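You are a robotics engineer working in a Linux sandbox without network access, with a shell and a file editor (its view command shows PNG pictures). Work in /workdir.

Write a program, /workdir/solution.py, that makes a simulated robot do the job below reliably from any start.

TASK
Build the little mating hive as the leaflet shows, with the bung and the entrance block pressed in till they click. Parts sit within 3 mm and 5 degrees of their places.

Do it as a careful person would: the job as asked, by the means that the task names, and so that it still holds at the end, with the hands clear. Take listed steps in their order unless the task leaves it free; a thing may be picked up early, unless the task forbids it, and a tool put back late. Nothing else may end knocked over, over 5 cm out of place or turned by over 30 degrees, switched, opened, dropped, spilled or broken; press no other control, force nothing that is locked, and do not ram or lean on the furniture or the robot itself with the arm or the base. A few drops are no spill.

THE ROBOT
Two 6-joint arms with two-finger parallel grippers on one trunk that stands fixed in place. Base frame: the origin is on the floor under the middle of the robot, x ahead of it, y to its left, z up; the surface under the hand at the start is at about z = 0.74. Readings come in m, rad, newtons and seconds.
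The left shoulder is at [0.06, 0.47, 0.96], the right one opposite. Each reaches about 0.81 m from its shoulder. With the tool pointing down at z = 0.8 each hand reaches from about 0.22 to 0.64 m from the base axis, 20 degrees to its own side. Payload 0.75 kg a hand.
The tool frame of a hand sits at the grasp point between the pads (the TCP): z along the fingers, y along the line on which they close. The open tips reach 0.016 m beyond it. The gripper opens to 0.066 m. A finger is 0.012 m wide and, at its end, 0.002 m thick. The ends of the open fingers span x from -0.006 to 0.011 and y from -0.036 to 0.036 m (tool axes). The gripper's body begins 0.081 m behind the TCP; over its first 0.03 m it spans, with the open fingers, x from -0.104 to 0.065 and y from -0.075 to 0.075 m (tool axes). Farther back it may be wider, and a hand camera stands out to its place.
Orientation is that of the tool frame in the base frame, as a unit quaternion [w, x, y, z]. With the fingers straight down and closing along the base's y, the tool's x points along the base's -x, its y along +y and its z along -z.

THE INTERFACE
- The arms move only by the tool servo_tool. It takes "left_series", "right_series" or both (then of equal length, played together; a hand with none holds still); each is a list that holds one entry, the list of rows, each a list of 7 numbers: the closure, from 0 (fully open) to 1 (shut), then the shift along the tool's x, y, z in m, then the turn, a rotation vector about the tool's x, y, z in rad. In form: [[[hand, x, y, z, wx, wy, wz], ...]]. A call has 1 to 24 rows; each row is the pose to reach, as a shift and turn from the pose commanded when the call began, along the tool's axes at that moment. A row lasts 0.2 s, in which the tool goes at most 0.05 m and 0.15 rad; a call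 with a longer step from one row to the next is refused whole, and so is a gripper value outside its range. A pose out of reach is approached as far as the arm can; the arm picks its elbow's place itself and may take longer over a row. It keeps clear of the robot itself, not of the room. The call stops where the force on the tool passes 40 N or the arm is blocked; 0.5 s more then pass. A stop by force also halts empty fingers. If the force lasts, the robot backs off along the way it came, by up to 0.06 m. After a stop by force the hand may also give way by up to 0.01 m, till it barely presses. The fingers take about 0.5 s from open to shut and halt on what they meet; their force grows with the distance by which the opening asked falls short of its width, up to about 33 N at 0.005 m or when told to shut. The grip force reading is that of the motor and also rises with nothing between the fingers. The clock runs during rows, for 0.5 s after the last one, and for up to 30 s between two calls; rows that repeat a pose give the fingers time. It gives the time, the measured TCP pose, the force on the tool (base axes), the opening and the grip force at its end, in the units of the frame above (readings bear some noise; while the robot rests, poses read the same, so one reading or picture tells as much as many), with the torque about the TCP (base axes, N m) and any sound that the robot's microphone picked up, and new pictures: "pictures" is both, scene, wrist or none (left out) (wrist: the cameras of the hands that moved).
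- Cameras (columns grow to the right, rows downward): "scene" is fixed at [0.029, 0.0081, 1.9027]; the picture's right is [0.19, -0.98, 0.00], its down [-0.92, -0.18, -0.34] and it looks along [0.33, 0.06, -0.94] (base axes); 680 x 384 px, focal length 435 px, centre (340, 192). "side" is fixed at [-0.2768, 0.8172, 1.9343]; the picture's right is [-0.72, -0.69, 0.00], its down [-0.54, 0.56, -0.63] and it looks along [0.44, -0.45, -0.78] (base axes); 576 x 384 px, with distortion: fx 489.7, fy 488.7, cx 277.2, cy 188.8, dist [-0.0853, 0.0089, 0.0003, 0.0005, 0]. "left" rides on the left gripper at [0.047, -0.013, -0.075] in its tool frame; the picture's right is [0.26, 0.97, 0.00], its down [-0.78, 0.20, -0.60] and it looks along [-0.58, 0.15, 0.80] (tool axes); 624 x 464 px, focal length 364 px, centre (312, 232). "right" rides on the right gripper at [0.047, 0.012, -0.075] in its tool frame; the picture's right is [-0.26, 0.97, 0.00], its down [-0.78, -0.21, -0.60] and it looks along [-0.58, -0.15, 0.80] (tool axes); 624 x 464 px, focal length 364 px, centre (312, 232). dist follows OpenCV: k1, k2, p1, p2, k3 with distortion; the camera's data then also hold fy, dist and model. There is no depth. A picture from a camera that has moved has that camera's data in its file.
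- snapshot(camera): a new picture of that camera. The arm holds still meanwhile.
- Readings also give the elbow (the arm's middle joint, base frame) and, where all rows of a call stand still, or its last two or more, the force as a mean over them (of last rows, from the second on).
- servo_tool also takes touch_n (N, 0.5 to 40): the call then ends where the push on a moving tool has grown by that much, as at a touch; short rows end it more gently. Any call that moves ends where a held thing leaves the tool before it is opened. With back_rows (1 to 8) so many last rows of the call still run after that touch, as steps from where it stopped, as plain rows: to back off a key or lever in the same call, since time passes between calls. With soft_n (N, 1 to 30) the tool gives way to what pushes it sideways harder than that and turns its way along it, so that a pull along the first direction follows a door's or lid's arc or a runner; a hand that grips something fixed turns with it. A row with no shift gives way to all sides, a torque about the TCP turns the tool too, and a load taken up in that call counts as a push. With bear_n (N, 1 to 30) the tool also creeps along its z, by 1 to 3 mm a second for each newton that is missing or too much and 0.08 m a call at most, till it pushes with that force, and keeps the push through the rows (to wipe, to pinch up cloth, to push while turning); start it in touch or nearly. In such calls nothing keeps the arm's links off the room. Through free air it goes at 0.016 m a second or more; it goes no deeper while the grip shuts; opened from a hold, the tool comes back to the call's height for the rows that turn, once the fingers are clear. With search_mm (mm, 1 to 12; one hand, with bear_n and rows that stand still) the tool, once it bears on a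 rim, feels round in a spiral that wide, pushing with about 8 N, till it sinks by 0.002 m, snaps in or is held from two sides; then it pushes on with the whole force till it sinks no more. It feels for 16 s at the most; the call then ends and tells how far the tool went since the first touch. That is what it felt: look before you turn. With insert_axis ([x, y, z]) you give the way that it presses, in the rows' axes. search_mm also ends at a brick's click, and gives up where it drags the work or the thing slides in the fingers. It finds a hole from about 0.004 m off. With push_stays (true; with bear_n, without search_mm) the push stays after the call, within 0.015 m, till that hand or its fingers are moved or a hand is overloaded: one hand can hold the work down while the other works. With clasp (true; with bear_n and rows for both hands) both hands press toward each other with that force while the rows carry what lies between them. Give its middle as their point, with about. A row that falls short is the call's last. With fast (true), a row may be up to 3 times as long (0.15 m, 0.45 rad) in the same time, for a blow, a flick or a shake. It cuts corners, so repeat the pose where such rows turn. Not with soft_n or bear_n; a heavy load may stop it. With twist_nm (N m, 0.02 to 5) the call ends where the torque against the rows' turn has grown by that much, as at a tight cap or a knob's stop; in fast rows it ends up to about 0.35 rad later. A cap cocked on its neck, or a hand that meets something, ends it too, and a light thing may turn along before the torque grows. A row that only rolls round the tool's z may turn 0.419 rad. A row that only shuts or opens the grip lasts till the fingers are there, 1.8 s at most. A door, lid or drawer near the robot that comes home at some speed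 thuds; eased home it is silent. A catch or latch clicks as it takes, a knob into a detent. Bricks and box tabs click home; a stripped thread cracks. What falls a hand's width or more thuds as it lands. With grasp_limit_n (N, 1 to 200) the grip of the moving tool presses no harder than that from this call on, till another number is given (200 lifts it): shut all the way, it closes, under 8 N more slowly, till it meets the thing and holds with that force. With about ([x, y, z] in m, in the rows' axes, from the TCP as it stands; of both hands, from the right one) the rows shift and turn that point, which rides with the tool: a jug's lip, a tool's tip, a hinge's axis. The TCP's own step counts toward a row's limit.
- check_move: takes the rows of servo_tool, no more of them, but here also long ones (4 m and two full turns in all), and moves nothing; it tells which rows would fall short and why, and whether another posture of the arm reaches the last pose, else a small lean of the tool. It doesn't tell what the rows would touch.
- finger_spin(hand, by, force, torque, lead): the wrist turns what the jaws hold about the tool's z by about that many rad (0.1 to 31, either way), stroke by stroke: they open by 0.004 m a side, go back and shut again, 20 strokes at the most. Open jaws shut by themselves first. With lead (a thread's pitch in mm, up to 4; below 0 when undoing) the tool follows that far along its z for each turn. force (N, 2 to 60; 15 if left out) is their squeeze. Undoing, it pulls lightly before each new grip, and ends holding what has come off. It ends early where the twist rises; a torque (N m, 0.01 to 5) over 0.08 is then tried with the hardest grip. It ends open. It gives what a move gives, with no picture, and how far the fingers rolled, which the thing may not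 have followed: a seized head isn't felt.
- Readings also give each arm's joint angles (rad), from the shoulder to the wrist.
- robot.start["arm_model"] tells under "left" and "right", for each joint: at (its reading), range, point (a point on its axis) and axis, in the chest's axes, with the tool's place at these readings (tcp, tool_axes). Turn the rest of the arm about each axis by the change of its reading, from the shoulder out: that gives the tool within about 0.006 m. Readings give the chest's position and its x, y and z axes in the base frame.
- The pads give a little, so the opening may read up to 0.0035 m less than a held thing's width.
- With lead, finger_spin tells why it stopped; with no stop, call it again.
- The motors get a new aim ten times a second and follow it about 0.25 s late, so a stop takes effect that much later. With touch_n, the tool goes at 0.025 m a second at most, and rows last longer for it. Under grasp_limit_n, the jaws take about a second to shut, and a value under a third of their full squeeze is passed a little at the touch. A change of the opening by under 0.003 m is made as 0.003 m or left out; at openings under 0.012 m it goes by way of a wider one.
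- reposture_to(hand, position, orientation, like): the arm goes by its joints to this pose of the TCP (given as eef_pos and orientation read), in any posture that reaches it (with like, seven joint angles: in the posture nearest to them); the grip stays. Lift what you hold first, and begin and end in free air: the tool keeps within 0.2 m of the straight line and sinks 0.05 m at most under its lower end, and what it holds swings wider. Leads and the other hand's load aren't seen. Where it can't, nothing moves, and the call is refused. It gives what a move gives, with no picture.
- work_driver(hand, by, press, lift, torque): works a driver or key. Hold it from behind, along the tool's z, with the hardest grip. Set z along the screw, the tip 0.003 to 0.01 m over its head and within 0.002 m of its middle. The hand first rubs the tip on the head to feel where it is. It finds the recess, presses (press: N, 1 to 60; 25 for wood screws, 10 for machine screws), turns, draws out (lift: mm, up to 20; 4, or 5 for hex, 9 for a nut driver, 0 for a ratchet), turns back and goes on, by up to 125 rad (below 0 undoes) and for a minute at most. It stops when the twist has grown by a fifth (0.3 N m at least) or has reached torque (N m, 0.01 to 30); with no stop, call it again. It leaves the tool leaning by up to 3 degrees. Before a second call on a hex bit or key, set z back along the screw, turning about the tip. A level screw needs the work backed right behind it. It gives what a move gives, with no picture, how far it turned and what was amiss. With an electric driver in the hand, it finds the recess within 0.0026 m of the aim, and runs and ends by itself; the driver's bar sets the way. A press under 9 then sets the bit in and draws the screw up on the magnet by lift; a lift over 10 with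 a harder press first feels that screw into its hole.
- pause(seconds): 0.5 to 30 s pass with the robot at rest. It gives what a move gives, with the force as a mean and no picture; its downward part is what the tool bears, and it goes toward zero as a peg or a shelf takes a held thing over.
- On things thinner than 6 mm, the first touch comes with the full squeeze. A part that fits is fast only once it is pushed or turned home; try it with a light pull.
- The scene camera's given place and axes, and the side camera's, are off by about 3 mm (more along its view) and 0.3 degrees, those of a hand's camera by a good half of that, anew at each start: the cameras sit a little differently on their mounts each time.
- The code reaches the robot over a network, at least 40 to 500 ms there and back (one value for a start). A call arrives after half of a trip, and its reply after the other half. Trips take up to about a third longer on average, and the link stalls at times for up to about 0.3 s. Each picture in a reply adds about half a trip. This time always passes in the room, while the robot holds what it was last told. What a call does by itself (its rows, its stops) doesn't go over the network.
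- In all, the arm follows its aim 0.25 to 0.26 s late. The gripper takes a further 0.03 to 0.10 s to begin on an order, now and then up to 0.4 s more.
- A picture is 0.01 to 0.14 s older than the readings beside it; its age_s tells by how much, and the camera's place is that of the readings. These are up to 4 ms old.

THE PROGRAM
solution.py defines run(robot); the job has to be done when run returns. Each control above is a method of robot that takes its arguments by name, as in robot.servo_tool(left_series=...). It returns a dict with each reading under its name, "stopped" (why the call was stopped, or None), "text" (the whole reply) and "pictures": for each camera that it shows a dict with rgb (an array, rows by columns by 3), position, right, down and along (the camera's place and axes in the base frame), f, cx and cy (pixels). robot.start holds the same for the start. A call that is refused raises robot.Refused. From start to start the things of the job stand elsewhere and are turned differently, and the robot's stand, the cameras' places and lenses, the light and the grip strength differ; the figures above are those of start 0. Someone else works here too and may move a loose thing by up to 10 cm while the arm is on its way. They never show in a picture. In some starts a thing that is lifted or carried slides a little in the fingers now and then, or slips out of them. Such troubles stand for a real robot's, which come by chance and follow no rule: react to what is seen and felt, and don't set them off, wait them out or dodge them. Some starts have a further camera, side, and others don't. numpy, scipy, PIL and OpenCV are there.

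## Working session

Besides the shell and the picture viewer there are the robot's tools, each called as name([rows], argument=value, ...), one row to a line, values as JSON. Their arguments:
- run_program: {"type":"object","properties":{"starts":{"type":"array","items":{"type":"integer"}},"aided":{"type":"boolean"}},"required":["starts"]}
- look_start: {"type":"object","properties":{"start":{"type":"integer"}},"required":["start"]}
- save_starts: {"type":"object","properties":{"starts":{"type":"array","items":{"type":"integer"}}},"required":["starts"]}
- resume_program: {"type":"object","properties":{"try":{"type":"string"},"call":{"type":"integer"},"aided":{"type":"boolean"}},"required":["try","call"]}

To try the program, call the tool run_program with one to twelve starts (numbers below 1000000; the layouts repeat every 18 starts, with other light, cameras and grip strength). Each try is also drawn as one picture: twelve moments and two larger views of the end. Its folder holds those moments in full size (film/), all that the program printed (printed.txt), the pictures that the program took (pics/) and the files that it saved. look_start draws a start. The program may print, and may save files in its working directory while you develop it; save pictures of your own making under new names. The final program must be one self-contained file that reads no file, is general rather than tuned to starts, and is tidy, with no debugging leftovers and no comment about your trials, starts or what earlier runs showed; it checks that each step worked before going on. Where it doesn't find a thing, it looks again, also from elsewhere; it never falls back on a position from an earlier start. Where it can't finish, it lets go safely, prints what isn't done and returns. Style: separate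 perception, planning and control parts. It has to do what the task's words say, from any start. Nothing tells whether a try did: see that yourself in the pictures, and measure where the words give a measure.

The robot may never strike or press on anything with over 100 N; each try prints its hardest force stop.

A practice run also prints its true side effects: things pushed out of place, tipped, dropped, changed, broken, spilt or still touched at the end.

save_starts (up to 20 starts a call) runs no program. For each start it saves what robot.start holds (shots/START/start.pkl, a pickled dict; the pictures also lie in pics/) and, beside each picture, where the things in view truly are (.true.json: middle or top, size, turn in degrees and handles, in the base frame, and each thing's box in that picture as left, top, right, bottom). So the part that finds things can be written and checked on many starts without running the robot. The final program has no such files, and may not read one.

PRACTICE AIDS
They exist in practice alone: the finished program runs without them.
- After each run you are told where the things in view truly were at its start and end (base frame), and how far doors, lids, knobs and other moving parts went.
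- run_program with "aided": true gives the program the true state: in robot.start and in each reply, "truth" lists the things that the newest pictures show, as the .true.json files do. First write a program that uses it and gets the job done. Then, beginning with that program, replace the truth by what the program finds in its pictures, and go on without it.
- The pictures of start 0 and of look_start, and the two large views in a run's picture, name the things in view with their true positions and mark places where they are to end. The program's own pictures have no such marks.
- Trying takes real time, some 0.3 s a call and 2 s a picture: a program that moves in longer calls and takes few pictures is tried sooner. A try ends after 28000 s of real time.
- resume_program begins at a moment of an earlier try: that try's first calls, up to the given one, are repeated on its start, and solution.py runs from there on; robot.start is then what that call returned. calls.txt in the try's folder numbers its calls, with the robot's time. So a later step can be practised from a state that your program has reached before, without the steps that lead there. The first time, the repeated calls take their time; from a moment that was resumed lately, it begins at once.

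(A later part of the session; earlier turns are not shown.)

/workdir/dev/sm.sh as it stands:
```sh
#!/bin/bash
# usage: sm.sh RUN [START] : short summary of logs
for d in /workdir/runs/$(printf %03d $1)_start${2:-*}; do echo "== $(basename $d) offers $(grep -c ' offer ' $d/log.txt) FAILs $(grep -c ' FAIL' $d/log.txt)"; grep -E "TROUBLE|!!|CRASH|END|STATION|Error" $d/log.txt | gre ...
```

run_program(starts=[84,85,86,87,88,89,90,91,92,93,94,95])

```text
start 84: the program ran to its end; ended at 1659 s after 864 calls; force stops 0; side effects: none; picture: runs/054_start84/film.png
truly, at the start (base frame, m): hive floor middle [0.487, 0.097, 0.81], turned -76.0 degrees; blue back wall middle [0.491, 0.47, 0.798], turned -89.0 degrees; white end wall middle [0.382, 0.536, 0.798], turned -89.0 degrees; white end wall middle [0.384, 0.4, 0.798], turned -89.0 degrees; yellow front wall middle [0.443, 0.469, 0.798], turned -89.0 degrees; green feeder middle [0.25, -0.048, 0.788], turned -12.0 degrees; white queen excluder middle [0.255, -0.327, 0.801], turned -91.0 degrees; small comb frame middle [0.259, -0.139, 0.805], turned -91.0 degrees; small comb frame middle [0.258, -0.186, 0.805], turned -91.0 degrees; small comb frame middle [0.257, -0.233, 0.805], turned -91.0 degrees; small comb frame middle [0.256, -0.28, 0.805], turned -91.0 degrees; crown board middle [0.265, 0.419, 0.751], turned -80.0 degrees; red hive roof middle [0.471, -0.211, 0.763], turned -86.0 degrees; red entrance block middle [0.319, 0.246, 0.748], turned -88.0 degrees; feed hole bung middle [0.313, 0.1, 0.751], turned -97.0 degrees; comb holder middle [0.257, -0.233, 0.788], turned -91.0 degrees
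truly, at the end (base frame, m): hive floor middle [0.34, 0.139, 0.81], turned -178.0 degrees; blue back wall middle [0.342, 0.069, 0.806], turned -178.0 degrees; white end wall middle [0.447, 0.128, 0.806], turned -88.0 degrees; white end wall middle [0.234, 0.121, 0.806], turned -88.0 degrees; yellow front wall middle [0.338, 0.18, 0.806], turned -178.0 degrees; green feeder middle [0.263, 0.121, 0.804], turned 2.0 degrees; white queen excluder middle [0.292, 0.122, 0.805], turned -178.0 degrees; small comb frame middle [0.319, 0.123, 0.809], turned -178.0 degrees; small comb frame middle [0.352, 0.125, 0.809], turned 2.0 degrees; small comb frame middle [0.385, 0.127, 0.809], turned 2.0 degrees; small comb frame middle [0.418, 0.126, 0.809], turned 2.0 degrees; crown board middle [0.34, 0.125, 0.867], turned -178.0 degrees; red hive roof middle [0.34, 0.124, 0.885], turned 2.0 degrees; red entrance block middle [0.337, 0.192, 0.764], turned -178.0 degrees; feed hole bung middle [0.262, 0.122, 0.868], turned -37.0 degrees; board holder middle [0.438, 0.469, 0.751], turned -89.0 degrees
the block is not under the hand.
The hive is built.

start 85: the program ran to its end; ended at 1444 s after 952 calls; force stops 0; side effects: none; picture: runs/054_start85/film.png
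truly, at the start (base frame, m): hive floor middle [0.584, 0.067, 0.81], turned -11.0 degrees; blue back wall middle [0.672, 0.333, 0.798], turned -100.0 degrees; white end wall middle [0.577, 0.418, 0.798], turned -100.0 degrees; white end wall middle [0.554, 0.284, 0.798], turned -100.0 degrees; yellow front wall middle [0.624, 0.341, 0.798], turned -100.0 degrees; green feeder middle [0.529, -0.126, 0.788], turned 68.0 degrees; white queen excluder middle [0.41, -0.429, 0.801], turned -84.0 degrees; small comb frame middle [0.39, -0.242, 0.805], turned -84.0 degrees; small comb frame middle [0.395, -0.289, 0.805], turned -84.0 degrees; small comb frame middle [0.4, -0.336, 0.805], turned -84.0 degrees; small comb frame middle [0.405, -0.383, 0.805], turned -84.0 degrees; crown board middle [0.404, 0.319, 0.751], turned -86.0 degrees; red hive roof middle [0.667, -0.36, 0.763], turned 82.0 degrees; red entrance block middle [0.369, 0.077, 0.748], turned -81.0 degrees; feed hole bung middle [0.409, -0.117, 0.751], turned 103.0 degrees; comb holder middle [0.4, -0.336, 0.788], turned -84.0 degrees
truly, at the end (base frame, m): hive floor middle [0.423, 0.154, 0.81], turned 180.0 degrees; blue back wall middle [0.423, 0.083, 0.806], turned 180.0 degrees; white end wall middle [0.53, 0.139, 0.806], turned -90.0 degrees; white end wall middle [0.317, 0.14, 0.806], turned -90.0 degrees; yellow front wall middle [0.424, 0.194, 0.806], turned 180.0 degrees; green feeder middle [0.346, 0.14, 0.804], turned 0.0 degrees; white queen excluder middle [0.376, 0.138, 0.805], turned 180.0 degrees; small comb frame middle [0.403, 0.138, 0.809], turned -1.0 degrees; small comb frame middle [0.436, 0.138, 0.809], turned 0.0 degrees; small comb frame middle [0.468, 0.138, 0.809],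 turned 180.0 degrees; small comb frame middle [0.502, 0.138, 0.809], turned 180.0 degrees; crown board middle [0.423, 0.14, 0.867], turned 180.0 degrees; red hive roof middle [0.424, 0.138, 0.885], turned 180.0 degrees; red entrance block middle [0.424, 0.206, 0.764], turned 180.0 degrees; feed hole bung middle [0.345, 0.14, 0.868], turned -39.0 degrees; comb holder middle [0.401, -0.336, 0.788], turned -84.0 degrees
The hive is built.

start 86: the program ran to its end; ended at 1726 s after 965 calls; force stops 0; side effects: none; picture: runs/054_start86/film.png
truly, at the start (base frame, m): hive floor middle [0.502, 0.212, 0.81], turned 2.0 degrees; blue back wall middle [0.58, 0.465, 0.798], turned -97.0 degrees; white end wall middle [0.481, 0.545, 0.798], turned -97.0 degrees; white end wall middle [0.465, 0.41, 0.798], turned -97.0 degrees; yellow front wall middle [0.533, 0.471, 0.798], turned -97.0 degrees; green feeder middle [0.294, 0.115, 0.788], turned 178.0 degrees; white queen excluder middle [0.331, -0.288, 0.801], turned -81.0 degrees; small comb frame middle [0.303, -0.102, 0.805], turned -81.0 degrees; small comb frame middle [0.31, -0.149, 0.805], turned -81.0 degrees; small comb frame middle [0.317, -0.195, 0.805], turned -81.0 degrees; small comb frame middle [0.324, -0.242, 0.805], turned -81.0 degrees; crown board middle [0.341, 0.479, 0.751], turned -94.0 degrees; red hive roof middle [0.543, -0.175, 0.763], turned -114.0 degrees; red entrance block middle [0.335, 0.232, 0.748], turned -104.0 degrees; feed hole bung middle [0.287, 0.32, 0.751], turned -15.0 degrees; comb holder middle [0.317, -0.195, 0.788], turned -81.0 degrees
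truly, at the end (base frame, m): hive floor middle [0.377, 0.197, 0.81], turned -161.0 degrees; blue back wall middle [0.4, 0.131, 0.806], turned -161.0 degrees; white end wall middle [0.483, 0.218, 0.806], turned -71.0 degrees; white end wall middle [0.281, 0.148, 0.806], turned -71.0 degrees; yellow front wall middle [0.363, 0.236, 0.806], turned -161.0 degrees; green feeder middle [0.309, 0.158, 0.804], turned 20.0 degrees; white queen excluder middle [0.338, 0.168, 0.805], turned -161.0 degrees; small comb frame middle [0.362, 0.177, 0.809], turned -160.0 degrees; small comb frame middle [0.393, 0.187, 0.809], turned -161.0 degrees; small comb frame middle [0.424, 0.198, 0.809], turned 19.0 degrees; small comb frame middle [0.455, 0.208, 0.809], turned 19.0 degrees; crown board middle [0.382, 0.184, 0.867], turned -161.0 degrees; red hive roof middle [0.382, 0.183, 0.885], turned 19.0 degrees; red entrance block middle [0.359, 0.247, 0.765], turned -161.0 degrees; feed hole bung middle [0.308, 0.158, 0.868], turned 102.0 degrees
stopped in row 4 (left hand): the held thing left the tool; the commanded pose is now the measured one.
the feeder is not in its place.
The hive is built.

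start 87: the program ran to its end; ended at 1294 s after 864 calls; force stops 0; side effects: none; picture: runs/054_start87/film.png
truly, at the start (base frame, m): hive floor middle [0.513, 0.022, 0.81], turned -33.0 degrees; blue back wall middle [0.552, 0.325, 0.798], turned -102.0 degrees; white end wall middle [0.461, 0.414, 0.798], turned -102.0 degrees; white end wall middle [0.432, 0.281, 0.798], turned -102.0 degrees; yellow front wall middle [0.505, 0.335, 0.798], turned -102.0 degrees; green feeder middle [0.293, -0.132, 0.788], turned -19.0 degrees; white queen excluder middle [0.341, -0.443, 0.801], turned -77.0 degrees; small comb frame middle [0.297, -0.26, 0.805], turned -77.0 degrees; small comb frame middle [0.308, -0.306, 0.805], turned -77.0 degrees; small comb frame middle [0.319, -0.351, 0.805], turned -77.0 degrees; small comb frame middle [0.33, -0.397, 0.805], turned -77.0 degrees; crown board middle [0.315, 0.333, 0.751], turned -85.0 degrees; red hive roof middle [0.615, -0.307, 0.763], turned -82.0 degrees; red entrance block middle [0.293, 0.154, 0.748], turned -71.0 degrees; feed hole bung middle [0.283, 0.053, 0.751], turned 174.0 degrees; comb holder middle [0.319, -0.351, 0.788], turned -77.0 degrees
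truly, at the end (base frame, m): hive floor middle [0.358, 0.095, 0.81], turned -165.0 degrees; blue back wall middle [0.377, 0.027, 0.806], turned -165.0 degrees; white end wall middle [0.465, 0.109, 0.806], turned -74.0 degrees; white end wall middle [0.259, 0.052, 0.806], turned -75.0 degrees; yellow front wall middle [0.348, 0.134, 0.806], turned -165.0 degrees; green feeder middle [0.288, 0.06, 0.804], turned -164.0 degrees; white queen excluder middle [0.317, 0.067, 0.805], turned -165.0 degrees; small comb frame middle [0.342, 0.074, 0.809], turned -164.0 degrees; small comb frame middle [0.374, 0.083, 0.809], turned -164.0 degrees; small comb frame middle [0.406, 0.092, 0.809], turned -165.0 degrees; small comb frame middle [0.438, 0.101, 0.809], turned -165.0 degrees; crown board middle [0.363, 0.081, 0.867], turned -165.0 degrees; red hive roof middle [0.363, 0.08, 0.885], turned 15.0 degrees; red entrance block middle [0.344, 0.145, 0.764], turned -165.0 degrees; feed hole bung middle [0.287, 0.06, 0.868], turned 160.0 degrees; comb holder middle [0.319, -0.351, 0.788], turned -77.0 degrees
The hive is built.

start 88: the program ran to its end; ended at 1438 s after 936 calls; force stops 0; side effects: none; picture: runs/054_start88/film.png
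truly, at the start (base frame, m): hive floor middle [0.524, 0.05, 0.81], turned -172.0 degrees; blue back wall middle [0.635, 0.332, 0.798], turned -90.0 degrees; white end wall middle [0.527, 0.4, 0.798], turned -90.0 degrees; white end wall middle [0.527, 0.264, 0.798], turned -90.0 degrees; yellow front wall middle [0.587, 0.332, 0.798], turned -90.0 degrees; green feeder middle [0.349, -0.155, 0.788], turned -92.0 degrees; white queen excluder middle [0.322, -0.416, 0.801], turned -81.0 degrees; small comb frame middle [0.294, -0.23, 0.805], turned -81.0 degrees; small comb frame middle [0.301, -0.276, 0.805], turned -81.0 degrees; small comb frame middle [0.308, -0.323, 0.805], turned -81.0 degrees; small comb frame middle [0.315, -0.369, 0.805], turned -81.0 degrees; crown board middle [0.368, 0.327, 0.751], turned -66.0 degrees; red hive roof middle [0.567, -0.334, 0.763], turned 14.0 degrees; red entrance block middle [0.303, 0.114, 0.748], turned -98.0 degrees; feed hole bung middle [0.348, 0.009, 0.751], turned -104.0 degrees; comb holder middle [0.308, -0.323, 0.788], turned -81.0 degrees
truly, at the end (base frame, m): hive floor middle [0.354, 0.176, 0.81], turned 171.0 degrees; blue back wall middle [0.344, 0.106, 0.806], turned 171.0 degrees; white end wall middle [0.458, 0.144, 0.806], turned -99.0 degrees; white end wall middle [0.246, 0.178, 0.806], turned -99.0 degrees; yellow front wall middle [0.361, 0.216, 0.806], turned 171.0 degrees; green feeder middle [0.274, 0.173, 0.804], turned 171.0 degrees; white queen excluder middle [0.305, 0.168, 0.805], turned 171.0 degrees; small comb frame middle [0.332, 0.165, 0.809], turned 171.0 degrees; small comb frame middle [0.364, 0.16, 0.809], turned 171.0 degrees; small comb frame middle [0.396, 0.154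, 0.809], turned 171.0 degrees; small comb frame middle [0.429, 0.148, 0.809], turned 171.0 degrees; crown board middle [0.352, 0.162, 0.867], turned 171.0 degrees; red hive roof middle [0.351, 0.161, 0.885], turned 171.0 degrees; red entrance block middle [0.363, 0.228, 0.764], turned 171.0 degrees; feed hole bung middle [0.275, 0.175, 0.868], turned -90.0 degrees; comb holder middle [0.307, -0.321, 0.788], turned -81.0 degrees
The hive is built.

start 89: the program ran to its end; ended at 1535 s after 825 calls; force stops 0; side effects: none; picture: runs/054_start89/film.png
truly, at the start (base frame, m): hive floor middle [0.482, 0.053, 0.81], turned 77.0 degrees; blue back wall middle [0.609, 0.364, 0.798], turned -78.0 degrees; white end wall middle [0.489, 0.408, 0.798], turned -78.0 degrees; white end wall middle [0.517, 0.275, 0.798], turned -78.0 degrees; yellow front wall middle [0.562, 0.354, 0.798], turned -78.0 degrees; green feeder middle [0.298, -0.11, 0.788], turned -26.0 degrees; white queen excluder middle [0.297, -0.391, 0.801], turned -89.0 degrees; small comb frame middle [0.293, -0.203, 0.805], turned -89.0 degrees; small comb frame middle [0.294, -0.25, 0.805], turned -89.0 degrees; small comb frame middle [0.295, -0.297, 0.805], turned -89.0 degrees; small comb frame middle [0.296, -0.344, 0.805], turned -89.0 degrees; crown board middle [0.329, 0.439, 0.751], turned -70.0 degrees; red hive roof middle [0.522, -0.398, 0.763], turned 105.0 degrees; red entrance block middle [0.325, 0.206, 0.748], turned -99.0 degrees; feed hole bung middle [0.29, 0.073, 0.751], turned 150.0 degrees; comb holder middle [0.295, -0.297, 0.788], turned -89.0 degrees
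truly, at the end (base frame, m): hive floor middle [0.353, 0.17, 0.81], turned 177.0 degrees; blue back wall middle [0.348, 0.1, 0.806], turned 177.0 degrees; white end wall middle [0.459, 0.148, 0.806], turned -93.0 degrees; white end wall middle [0.246, 0.161, 0.806], turned -93.0 degrees; yellow front wall middle [0.355, 0.21, 0.806], turned 177.0 degrees; green feeder middle [0.276, 0.159, 0.804], turned -3.0 degrees; white queen excluder middle [0.304, 0.157, 0.805], turned 176.0 degrees; small comb frame middle [0.33, 0.155, 0.809], turned 176.0 degrees; small comb frame middle [0.363, 0.154, 0.809], turned 176.0 degrees; small comb frame middle [0.397, 0.151, 0.809], turned 176.0 degrees; small comb frame middle [0.429, 0.15, 0.809], turned 176.0 degrees; crown board middle [0.352, 0.155, 0.867], turned 177.0 degrees; red hive roof middle [0.352, 0.154, 0.885], turned 177.0 degrees; red entrance block middle [0.356, 0.222, 0.764], turned 177.0 degrees; feed hole bung middle [0.274, 0.16, 0.868], turned 148.0 degrees; comb holder middle [0.295, -0.297, 0.788], turned -89.0 degrees
The hive is built.

start 90: the program ran to its end; ended at 1246 s after 800 calls; force stops 0; side effects: none; picture: runs/054_start90/film.png
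truly, at the start (base frame, m): hive floor middle [0.555, 0.15, 0.81], turned -141.0 degrees; blue back wall middle [0.607, 0.489, 0.798], turned -89.0 degrees; white end wall middle [0.497, 0.554, 0.798], turned -89.0 degrees; white end wall middle [0.5, 0.418, 0.798], turned -89.0 degrees; yellow front wall middle [0.559, 0.488, 0.798], turned -89.0 degrees; green feeder middle [0.326, 0.023, 0.788], turned 17.0 degrees; white queen excluder middle [0.35, -0.269, 0.801], turned -86.0 degrees; small comb frame middle [0.336, -0.081, 0.805], turned -86.0 degrees; small comb frame middle [0.339, -0.128, 0.805], turned -86.0 degrees; small comb frame middle [0.343, -0.175, 0.805], turned -86.0 degrees; small comb frame middle [0.346, -0.222, 0.805], turned -86.0 degrees; crown board middle [0.375, 0.511, 0.751], turned 82.0 degrees; red hive roof middle [0.628, -0.236, 0.763], turned -98.0 degrees; red entrance block middle [0.299, 0.298, 0.748], turned -77.0 degrees; feed hole bung middle [0.347, 0.189, 0.751], turned -40.0 degrees; comb holder middle [0.343, -0.175, 0.788], turned -86.0 degrees
truly, at the end (base frame, m): hive floor middle [0.399, 0.194, 0.81], turned -163.0 degrees; blue back wall middle [0.421, 0.127, 0.806], turned -163.0 degrees; white end wall middle [0.506, 0.212, 0.806], turned -72.0 degrees; white end wall middle [0.303, 0.148, 0.806], turned -72.0 degrees; yellow front wall middle [0.388, 0.233, 0.806], turned -163.0 degrees; green feeder middle [0.33, 0.157, 0.804], turned 17.0 degrees; white queen excluder middle [0.36, 0.166, 0.805], turned 17.0 degrees; small comb frame middle [0.384, 0.173, 0.809], turned -163.0 degrees; small comb frame middle [0.416, 0.184, 0.809], turned 17.0 degrees; small comb frame middle [0.447, 0.194, 0.809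], turned 17.0 degrees; small comb frame middle [0.479, 0.203, 0.809], turned 17.0 degrees; crown board middle [0.404, 0.181, 0.867], turned -163.0 degrees; red hive roof middle [0.405, 0.179, 0.885], turned -163.0 degrees; red entrance block middle [0.384, 0.244, 0.764], turned -163.0 degrees; feed hole bung middle [0.33, 0.157, 0.868], turned 68.0 degrees
The hive is built.

start 91: the program ran to its end; ended at 1908 s after 1010 calls; force stops 2, the hardest at 41 N; side effects: none; picture: runs/054_start91/film.png
truly, at the start (base frame, m): hive floor middle [0.479, 0.13, 0.81], turned -115.0 degrees; blue back wall middle [0.591, 0.481, 0.798], turned -84.0 degrees; white end wall middle [0.476, 0.537, 0.798], turned -84.0 degrees; white end wall middle [0.491, 0.402, 0.798], turned -84.0 degrees; yellow front wall middle [0.543, 0.476, 0.798], turned -84.0 degrees; green feeder middle [0.29, 0.137, 0.788], turned -25.0 degrees; white queen excluder middle [0.252, -0.309, 0.801], turned -96.0 degrees; small comb frame middle [0.272, -0.122, 0.805], turned -96.0 degrees; small comb frame middle [0.267, -0.169, 0.805], turned -96.0 degrees; small comb frame middle [0.262, -0.216, 0.805], turned -96.0 degrees; small comb frame middle [0.257, -0.262, 0.805], turned -96.0 degrees; crown board middle [0.306, 0.462, 0.751], turned -74.0 degrees; red hive roof middle [0.494, -0.193, 0.763], turned 177.0 degrees; red entrance block middle [0.219, 0.242, 0.748], turned -69.0 degrees; feed hole bung middle [0.296, 0.255, 0.751], turned 28.0 degrees; comb holder middle [0.262, -0.216, 0.788], turned -96.0 degrees
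truly, at the end (base frame, m): hive floor middle [0.367, 0.197, 0.81], turned -174.0 degrees; blue back wall middle [0.373, 0.127, 0.806], turned -174.0 degrees; white end wall middle [0.474, 0.193, 0.806], turned -84.0 degrees; white end wall middle [0.262, 0.172, 0.806], turned -84.0 degrees; yellow front wall middle [0.363, 0.238, 0.806], turned -174.0 degrees; green feeder middle [0.291, 0.174, 0.804], turned 5.0 degrees; white queen excluder middle [0.321, 0.178, 0.805], turned -174.0 degrees; small comb frame middle [0.348, 0.18, 0.809], turned -175.0 degrees; small comb frame middle [0.38, 0.183, 0.809], turned -174.0 degrees; small comb frame middle [0.413, 0.186, 0.809], turned 5.0 degrees; small comb frame middle [0.446, 0.191, 0.809], turned 6.0 degrees; crown board middle [0.367, 0.183, 0.867], turned -175.0 degrees; red hive roof middle [0.369, 0.182, 0.885], turned 6.0 degrees; red entrance block middle [0.361, 0.251, 0.764], turned -174.0 degrees; feed hole bung middle [0.29, 0.175, 0.868], turned 109.0 degrees
the bung is not in its place.
The hive is built.

start 92: the program ran to its end; ended at 1289 s after 841 calls; force stops 0; side effects: none; picture: runs/054_start92/film.png
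truly, at the start (base frame, m): hive floor middle [0.571, 0.094, 0.81], turned -100.0 degrees; blue back wall middle [0.621, 0.446, 0.798], turned -83.0 degrees; white end wall middle [0.505, 0.5, 0.798], turned -83.0 degrees; white end wall middle [0.523, 0.365, 0.798], turned -83.0 degrees; yellow front wall middle [0.574, 0.44, 0.798], turned -83.0 degrees; green feeder middle [0.357, 0.05, 0.788], turned 7.0 degrees; white queen excluder middle [0.346, -0.271, 0.801], turned -94.0 degrees; small comb frame middle [0.358, -0.083, 0.805], turned -94.0 degrees; small comb frame middle [0.355, -0.13, 0.805], turned -94.0 degrees; small comb frame middle [0.352, -0.177, 0.805], turned -94.0 degrees; small comb frame middle [0.349, -0.224, 0.805], turned -94.0 degrees; crown board middle [0.389, 0.488, 0.751], turned -89.0 degrees; red hive roof middle [0.594, -0.253, 0.763], turned 76.0 degrees; red entrance block middle [0.416, 0.308, 0.748], turned -90.0 degrees; feed hole bung middle [0.512, 0.271, 0.751], turned -98.0 degrees; comb holder middle [0.352, -0.177, 0.788], turned -94.0 degrees
truly, at the end (base frame, m): hive floor middle [0.396, 0.174, 0.81], turned -165.0 degrees; blue back wall middle [0.415, 0.106, 0.806], turned -165.0 degrees; white end wall middle [0.503, 0.187, 0.806], turned -75.0 degrees; white end wall middle [0.297, 0.131, 0.806], turned -75.0 degrees; yellow front wall middle [0.386, 0.213, 0.806], turned -165.0 degrees; green feeder middle [0.324, 0.139, 0.804], turned 16.0 degrees; white queen excluder middle [0.355, 0.147, 0.805], turned 15.0 degrees; small comb frame middle [0.38, 0.153, 0.809], turned 15.0 degrees; small comb frame middle [0.412, 0.162, 0.809], turned 15.0 degrees; small comb frame middle [0.443, 0.17, 0.809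], turned 15.0 degrees; small comb frame middle [0.476, 0.18, 0.809], turned 15.0 degrees; crown board middle [0.4, 0.161, 0.867], turned -165.0 degrees; red hive roof middle [0.4, 0.159, 0.885], turned -165.0 degrees; red entrance block middle [0.382, 0.224, 0.764], turned -165.0 degrees; feed hole bung middle [0.324, 0.14, 0.868], turned 17.0 degrees
The hive is built.

start 93: the program ran to its end; ended at 1476 s after 899 calls; force stops 0; side effects: none; picture: runs/054_start93/film.png
truly, at the start (base frame, m): hive floor middle [0.539, 0.174, 0.81], turned -94.0 degrees; blue back wall middle [0.667, 0.486, 0.798], turned -95.0 degrees; white end wall middle [0.566, 0.563, 0.798], turned -95.0 degrees; white end wall middle [0.553, 0.428, 0.798], turned -95.0 degrees; yellow front wall middle [0.619, 0.49, 0.798], turned -95.0 degrees; green feeder middle [0.359, 0.157, 0.788], turned 62.0 degrees; white queen excluder middle [0.376, -0.232, 0.801], turned -96.0 degrees; small comb frame middle [0.396, -0.046, 0.805], turned -96.0 degrees; small comb frame middle [0.391, -0.092, 0.805], turned -96.0 degrees; small comb frame middle [0.386, -0.139, 0.805], turned -96.0 degrees; small comb frame middle [0.381, -0.186, 0.805], turned -96.0 degrees; crown board middle [0.381, 0.481, 0.751], turned -109.0 degrees; red hive roof middle [0.603, -0.111, 0.763], turned 92.0 degrees; red entrance block middle [0.301, 0.237, 0.748], turned -78.0 degrees; feed hole bung middle [0.385, 0.296, 0.751], turned 75.0 degrees; comb holder middle [0.386, -0.139, 0.788], turned -96.0 degrees
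truly, at the end (base frame, m): hive floor middle [0.408, 0.224, 0.81], turned -176.0 degrees; blue back wall middle [0.412, 0.153, 0.806], turned -176.0 degrees; white end wall middle [0.515, 0.216, 0.806], turned 94.0 degrees; white end wall middle [0.302, 0.201, 0.806], turned -86.0 degrees; yellow front wall middle [0.404, 0.264, 0.806], turned -176.0 degrees; green feeder middle [0.332, 0.203, 0.804], turned -176.0 degrees; white queen excluder middle [0.361, 0.205, 0.805], turned -176.0 degrees; small comb frame middle [0.388, 0.208, 0.809], turned -176.0 degrees; small comb frame middle [0.421, 0.209, 0.809], turned -176.0 degrees; small comb frame middle [0.454, 0.211, 0.809], turned 4.0 degrees; small comb frame middle [0.486, 0.213, 0.809], turned 4.0 degrees; crown board middle [0.408, 0.21, 0.867], turned -176.0 degrees; red hive roof middle [0.408, 0.209, 0.885], turned -176.0 degrees; red entrance block middle [0.403, 0.276, 0.764], turned -176.0 degrees; feed hole bung middle [0.33, 0.204, 0.867], turned 56.0 degrees
The hive is built.

start 94: the program ran to its end; ended at 1581 s after 921 calls; force stops 0; side effects: none; picture: runs/054_start94/film.png
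truly, at the start (base frame, m): hive floor middle [0.612, 0.131, 0.81], turned -96.0 degrees; blue back wall middle [0.706, 0.491, 0.798], turned -80.0 degrees; white end wall middle [0.588, 0.539, 0.798], turned -80.0 degrees; white end wall middle [0.611, 0.405, 0.798], turned -80.0 degrees; yellow front wall middle [0.659, 0.483, 0.798], turned -80.0 degrees; green feeder middle [0.386, 0.105, 0.788], turned 132.0 degrees; white queen excluder middle [0.419, -0.275, 0.801], turned -88.0 degrees; small comb frame middle [0.412, -0.087, 0.805], turned -88.0 degrees; small comb frame middle [0.414, -0.134, 0.805], turned -88.0 degrees; small comb frame middle [0.415, -0.181, 0.805], turned -88.0 degrees; small comb frame middle [0.417, -0.228, 0.805], turned -88.0 degrees; crown board middle [0.436, 0.517, 0.751], turned -82.0 degrees; red hive roof middle [0.631, -0.173, 0.763], turned -180.0 degrees; red entrance block middle [0.417, 0.219, 0.748], turned -101.0 degrees; feed hole bung middle [0.629, 0.305, 0.751], turned 168.0 degrees; comb holder middle [0.415, -0.181, 0.788], turned -88.0 degrees
truly, at the end (base frame, m): hive floor middle [0.441, 0.216, 0.81], turned -178.0 degrees; blue back wall middle [0.443, 0.145, 0.806], turned -178.0 degrees; white end wall middle [0.547, 0.203, 0.806], turned -88.0 degrees; white end wall middle [0.335, 0.198, 0.806], turned -89.0 degrees; yellow front wall middle [0.44, 0.256, 0.806], turned -179.0 degrees; green feeder middle [0.364, 0.198, 0.804], turned 2.0 degrees; white queen excluder middle [0.395, 0.199, 0.805], turned -178.0 degrees; small comb frame middle [0.42, 0.199, 0.809], turned -178.0 degrees; small comb frame middle [0.454, 0.2, 0.809], turned 2.0 degrees; small comb frame middle [0.487, 0.201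, 0.809], turned 1.0 degrees; small comb frame middle [0.52, 0.202, 0.809], turned 2.0 degrees; crown board middle [0.442, 0.202, 0.867], turned -178.0 degrees; red hive roof middle [0.442, 0.201, 0.885], turned 2.0 degrees; red entrance block middle [0.44, 0.268, 0.764], turned -179.0 degrees; feed hole bung middle [0.364, 0.199, 0.868], turned 157.0 degrees
the feeder is not in its place.
The hive is built.

start 95: the program ran to its end; ended at 1475 s after 911 calls; force stops 0; side effects: none; picture: runs/054_start95/film.png
truly, at the start (base frame, m): hive floor middle [0.56, 0.027, 0.81], turned -105.0 degrees; blue back wall middle [0.691, 0.353, 0.798], turned -95.0 degrees; white end wall middle [0.59, 0.431, 0.798], turned -95.0 degrees; white end wall middle [0.577, 0.296, 0.798], turned -95.0 degrees; yellow front wall middle [0.644, 0.358, 0.798], turned -95.0 degrees; green feeder middle [0.353, -0.067, 0.788], turned -70.0 degrees; white queen excluder middle [0.4, -0.416, 0.801], turned -88.0 degrees; small comb frame middle [0.395, -0.228, 0.805], turned -88.0 degrees; small comb frame middle [0.396, -0.275, 0.805], turned -88.0 degrees; small comb frame middle [0.397, -0.322, 0.805], turned -88.0 degrees; small comb frame middle [0.399, -0.369, 0.805], turned -88.0 degrees; crown board middle [0.414, 0.328, 0.751], turned 74.0 degrees; red hive roof middle [0.648, -0.336, 0.763], turned -4.0 degrees; red entrance block middle [0.368, 0.121, 0.748], turned -66.0 degrees; feed hole bung middle [0.323, 0.006, 0.751], turned 77.0 degrees; comb holder middle [0.397, -0.322, 0.788], turned -88.0 degrees
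truly, at the end (base frame, m): hive floor middle [0.399, 0.218, 0.81], turned -178.0 degrees; blue back wall middle [0.401, 0.148, 0.806], turned -178.0 degrees; white end wall middle [0.506, 0.207, 0.806], turned 92.0 degrees; white end wall middle [0.294, 0.199, 0.806], turned -88.0 degrees; yellow front wall middle [0.398, 0.258, 0.806], turned -178.0 degrees; green feeder middle [0.321, 0.201, 0.804], turned -178.0 degrees; white queen excluder middle [0.352, 0.201, 0.805], turned -178.0 degrees; small comb frame middle [0.378, 0.203, 0.809], turned -178.0 degrees; small comb frame middle [0.411, 0.203, 0.809], turned -178.0 degrees; small comb frame middle [0.445, 0.205, 0.809], turned -179.0 degrees; small comb frame middle [0.478, 0.206, 0.809], turned -179.0 degrees; crown board middle [0.399, 0.204, 0.867], turned -178.0 degrees; red hive roof middle [0.401, 0.202, 0.885], turned -178.0 degrees; red entrance block middle [0.398, 0.27, 0.764], turned -178.0 degrees; feed hole bung middle [0.32, 0.201, 0.868], turned -74.0 degrees
the hive is not seen.
the bung is not in its place.
The hive is built.
```

```bash
cd /workdir; cat dev/build.sh; cat dev/chk.py; ls runs | tail -20; dev/sm.sh 54 86 | tail -60
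```

```text
#!/bin/bash
# usage: dev/build.sh [extra dev files...]  -> solution.py ; dev/sol.py is always the bare program
cd /workdir; cat dev/src/*.py > dev/sol.py; cat dev/sol.py "$@" > solution.py
"""usage: chk.py < lines 'start: x y yaw ; ...' in the reply's order (floor back end end front feeder excl f f f f crown roof block bung), mm"""
import sys,numpy as np
names='floor back end end front feeder excl f1 f2 f3 f4 crown roof block bung'.split()
ref=dict(floor=(0,0),back=(0,0),end=(0,0))
for l in sys.stdin:
    if not l.strip(): continue
    s,rest=l.split(':'); rows=[[float(v) for v in r.split()] if r.strip()!='-' else None for r in rest.split(';')]
    P=np.array([r[:2] for r in rows[1:5]]); yaw=np.radians(rows[0][2])
    d=P[1]-P[2]; y2=np.arctan2(d[1],d[0]); y2+=np.pi*np.round((yaw-y2)/np.pi); 
    y2=yaw+np.clip((y2-yaw+np.pi)%(2*np.pi)-np.pi,-.0087,.0087)
    R=np.array([[np.cos(y2),np.sin(y2)],[-np.sin(y2),np.cos(y2)]])
    o=np.array(rows[0][:2])+15*R[1]
    print(s,' '.join('%s(%.0f,%.0f)'%(n,*(R@(np.array(r[:2])-o))) for n,r in list(zip(names,rows))[1:] if r))
052_start69
052_start73
052_start79
052_start80
052_start81
052_start82
052_start83
053_start69
054_start84
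054_start85
054_start86
054_start87
054_start88
054_start89
054_start90
054_start91
054_start92
054_start93
054_start94
054_start95
== 054_start86 offers 28 FAILs 20
29 79s !! ['stopped in row 4 (left hand): the held thing left the tool; the commanded pose is now the measured one'] ('left', [0.296, 0.1121, 0.8651], [2.8, -3.8, 1.6], 0.0)
29 79s TROUBLE in pick stopped in row 4 (left hand): the held thing left the tool; the commanded pose is now the measured one
140 324s STATION 381 189 -161 0.8
441 802s TROUBLE in build the feeder is not in its place
965 1726s END cpu 300 []
```

```bash
cd /workdir; diff -r dev/src dev/src_053 && echo same; wc -l dev/src/*.py
```

```text
same
   106 dev/src/10_geometry.py
   254 dev/src/20_models.py
   466 dev/src/30_perception.py
   201 dev/src/35_survey.py
   156 dev/src/40_planning.py
   439 dev/src/45_plans.py
   171 dev/src/47_rescue.py
   226 dev/src/50_control.py
   313 dev/src/60_lookout.py
   211 dev/src/62_handling.py
   358 dev/src/64_fitting.py
   211 dev/src/66_job.py
  3112 total
```

```bash
cd /workdir; dev/sm.sh 54 2>&1 | cut -c1-220 | tail -70; grep -c snap runs/054_start*/log.txt
```

```text
== 054_start84 offers 23 FAILs 8
129 328s STATION 340 124 -178 0.7
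307 642s TROUBLE in pick the block is not under the hand
864 1659s END cpu 216 []
== 054_start85 offers 26 FAILs 6
176 353s STATION 419 140 -180 2.8
229 424s !! MOVED rack 616 347 -100 -> 599 341 -105
952 1444s END cpu 214 []
== 054_start86 offers 28 FAILs 20
29 79s !! ['stopped in row 4 (left hand): the held thing left the tool; the commanded pose is now the measured one'] ('left', [0.296, 0.1121, 0.8651], [2.8, -3.8, 1.6], 0.0)
29 79s TROUBLE in pick stopped in row 4 (left hand): the held thing left the tool; the commanded pose is now the measured one
140 324s STATION 381 189 -161 0.8
441 802s TROUBLE in build the feeder is not in its place
965 1726s END cpu 300 []
== 054_start87 offers 23 FAILs 4
132 269s STATION 362 84 -164 1.9
864 1294s END cpu 193 []
== 054_start88 offers 25 FAILs 29
151 307s STATION 351 165 172 0.7
936 1438s END cpu 261 []
== 054_start89 offers 21 FAILs 15
99 241s STATION 354 153 177 0.7
825 1534s END cpu 208 []
== 054_start90 offers 20 FAILs 12
99 202s STATION 402 184 -162 0.9
800 1246s END cpu 197 []
== 054_start91 offers 30 FAILs 11
102 247s STATION 366 188 -174 0.6
350 682s !! ['heard: pop']
901 1662s !! ['stopped in row 3 (left hand): the force on the tool passed its limit at 40 N (the readings are from after the stop); the commanded pose is now the measured one'] ('left', [0
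912 1680s !! ['stopped in row 3 (left hand): the force on the tool passed its limit at 41 N (the readings are from after the stop); the commanded pose is now the measured one'] ('left', [0
922 1698s TROUBLE in build the bung is not in its place
1010 1907s END cpu 224 []
== 054_start92 offers 23 FAILs 12
108 222s STATION 399 159 -165 0.8
841 1289s END cpu 217 []
== 054_start93 offers 25 FAILs 18
113 247s STATION 402 209 -177 0.9
899 1476s END cpu 221 []
== 054_start94 offers 26 FAILs 19
111 237s STATION 442 206 -178 2.1
408 687s TROUBLE in build the feeder is not in its place
921 1581s END cpu 246 []
== 054_start95 offers 25 FAILs 13
91 199s STATION 403 203 -179 1.0
229 393s TROUBLE in offer the hive is not seen
841 1329s TROUBLE in build the bung is not in its place
911 1475s END cpu 217 []
runs/054_start84/log.txt:4
runs/054_start85/log.txt:4
runs/054_start86/log.txt:4
runs/054_start87/log.txt:4
runs/054_start88/log.txt:4
runs/054_start89/log.txt:4
runs/054_start90/log.txt:4
runs/054_start91/log.txt:4
runs/054_start92/log.txt:4
runs/054_start93/log.txt:4
runs/054_start94/log.txt:4
runs/054_start95/log.txt:4
```

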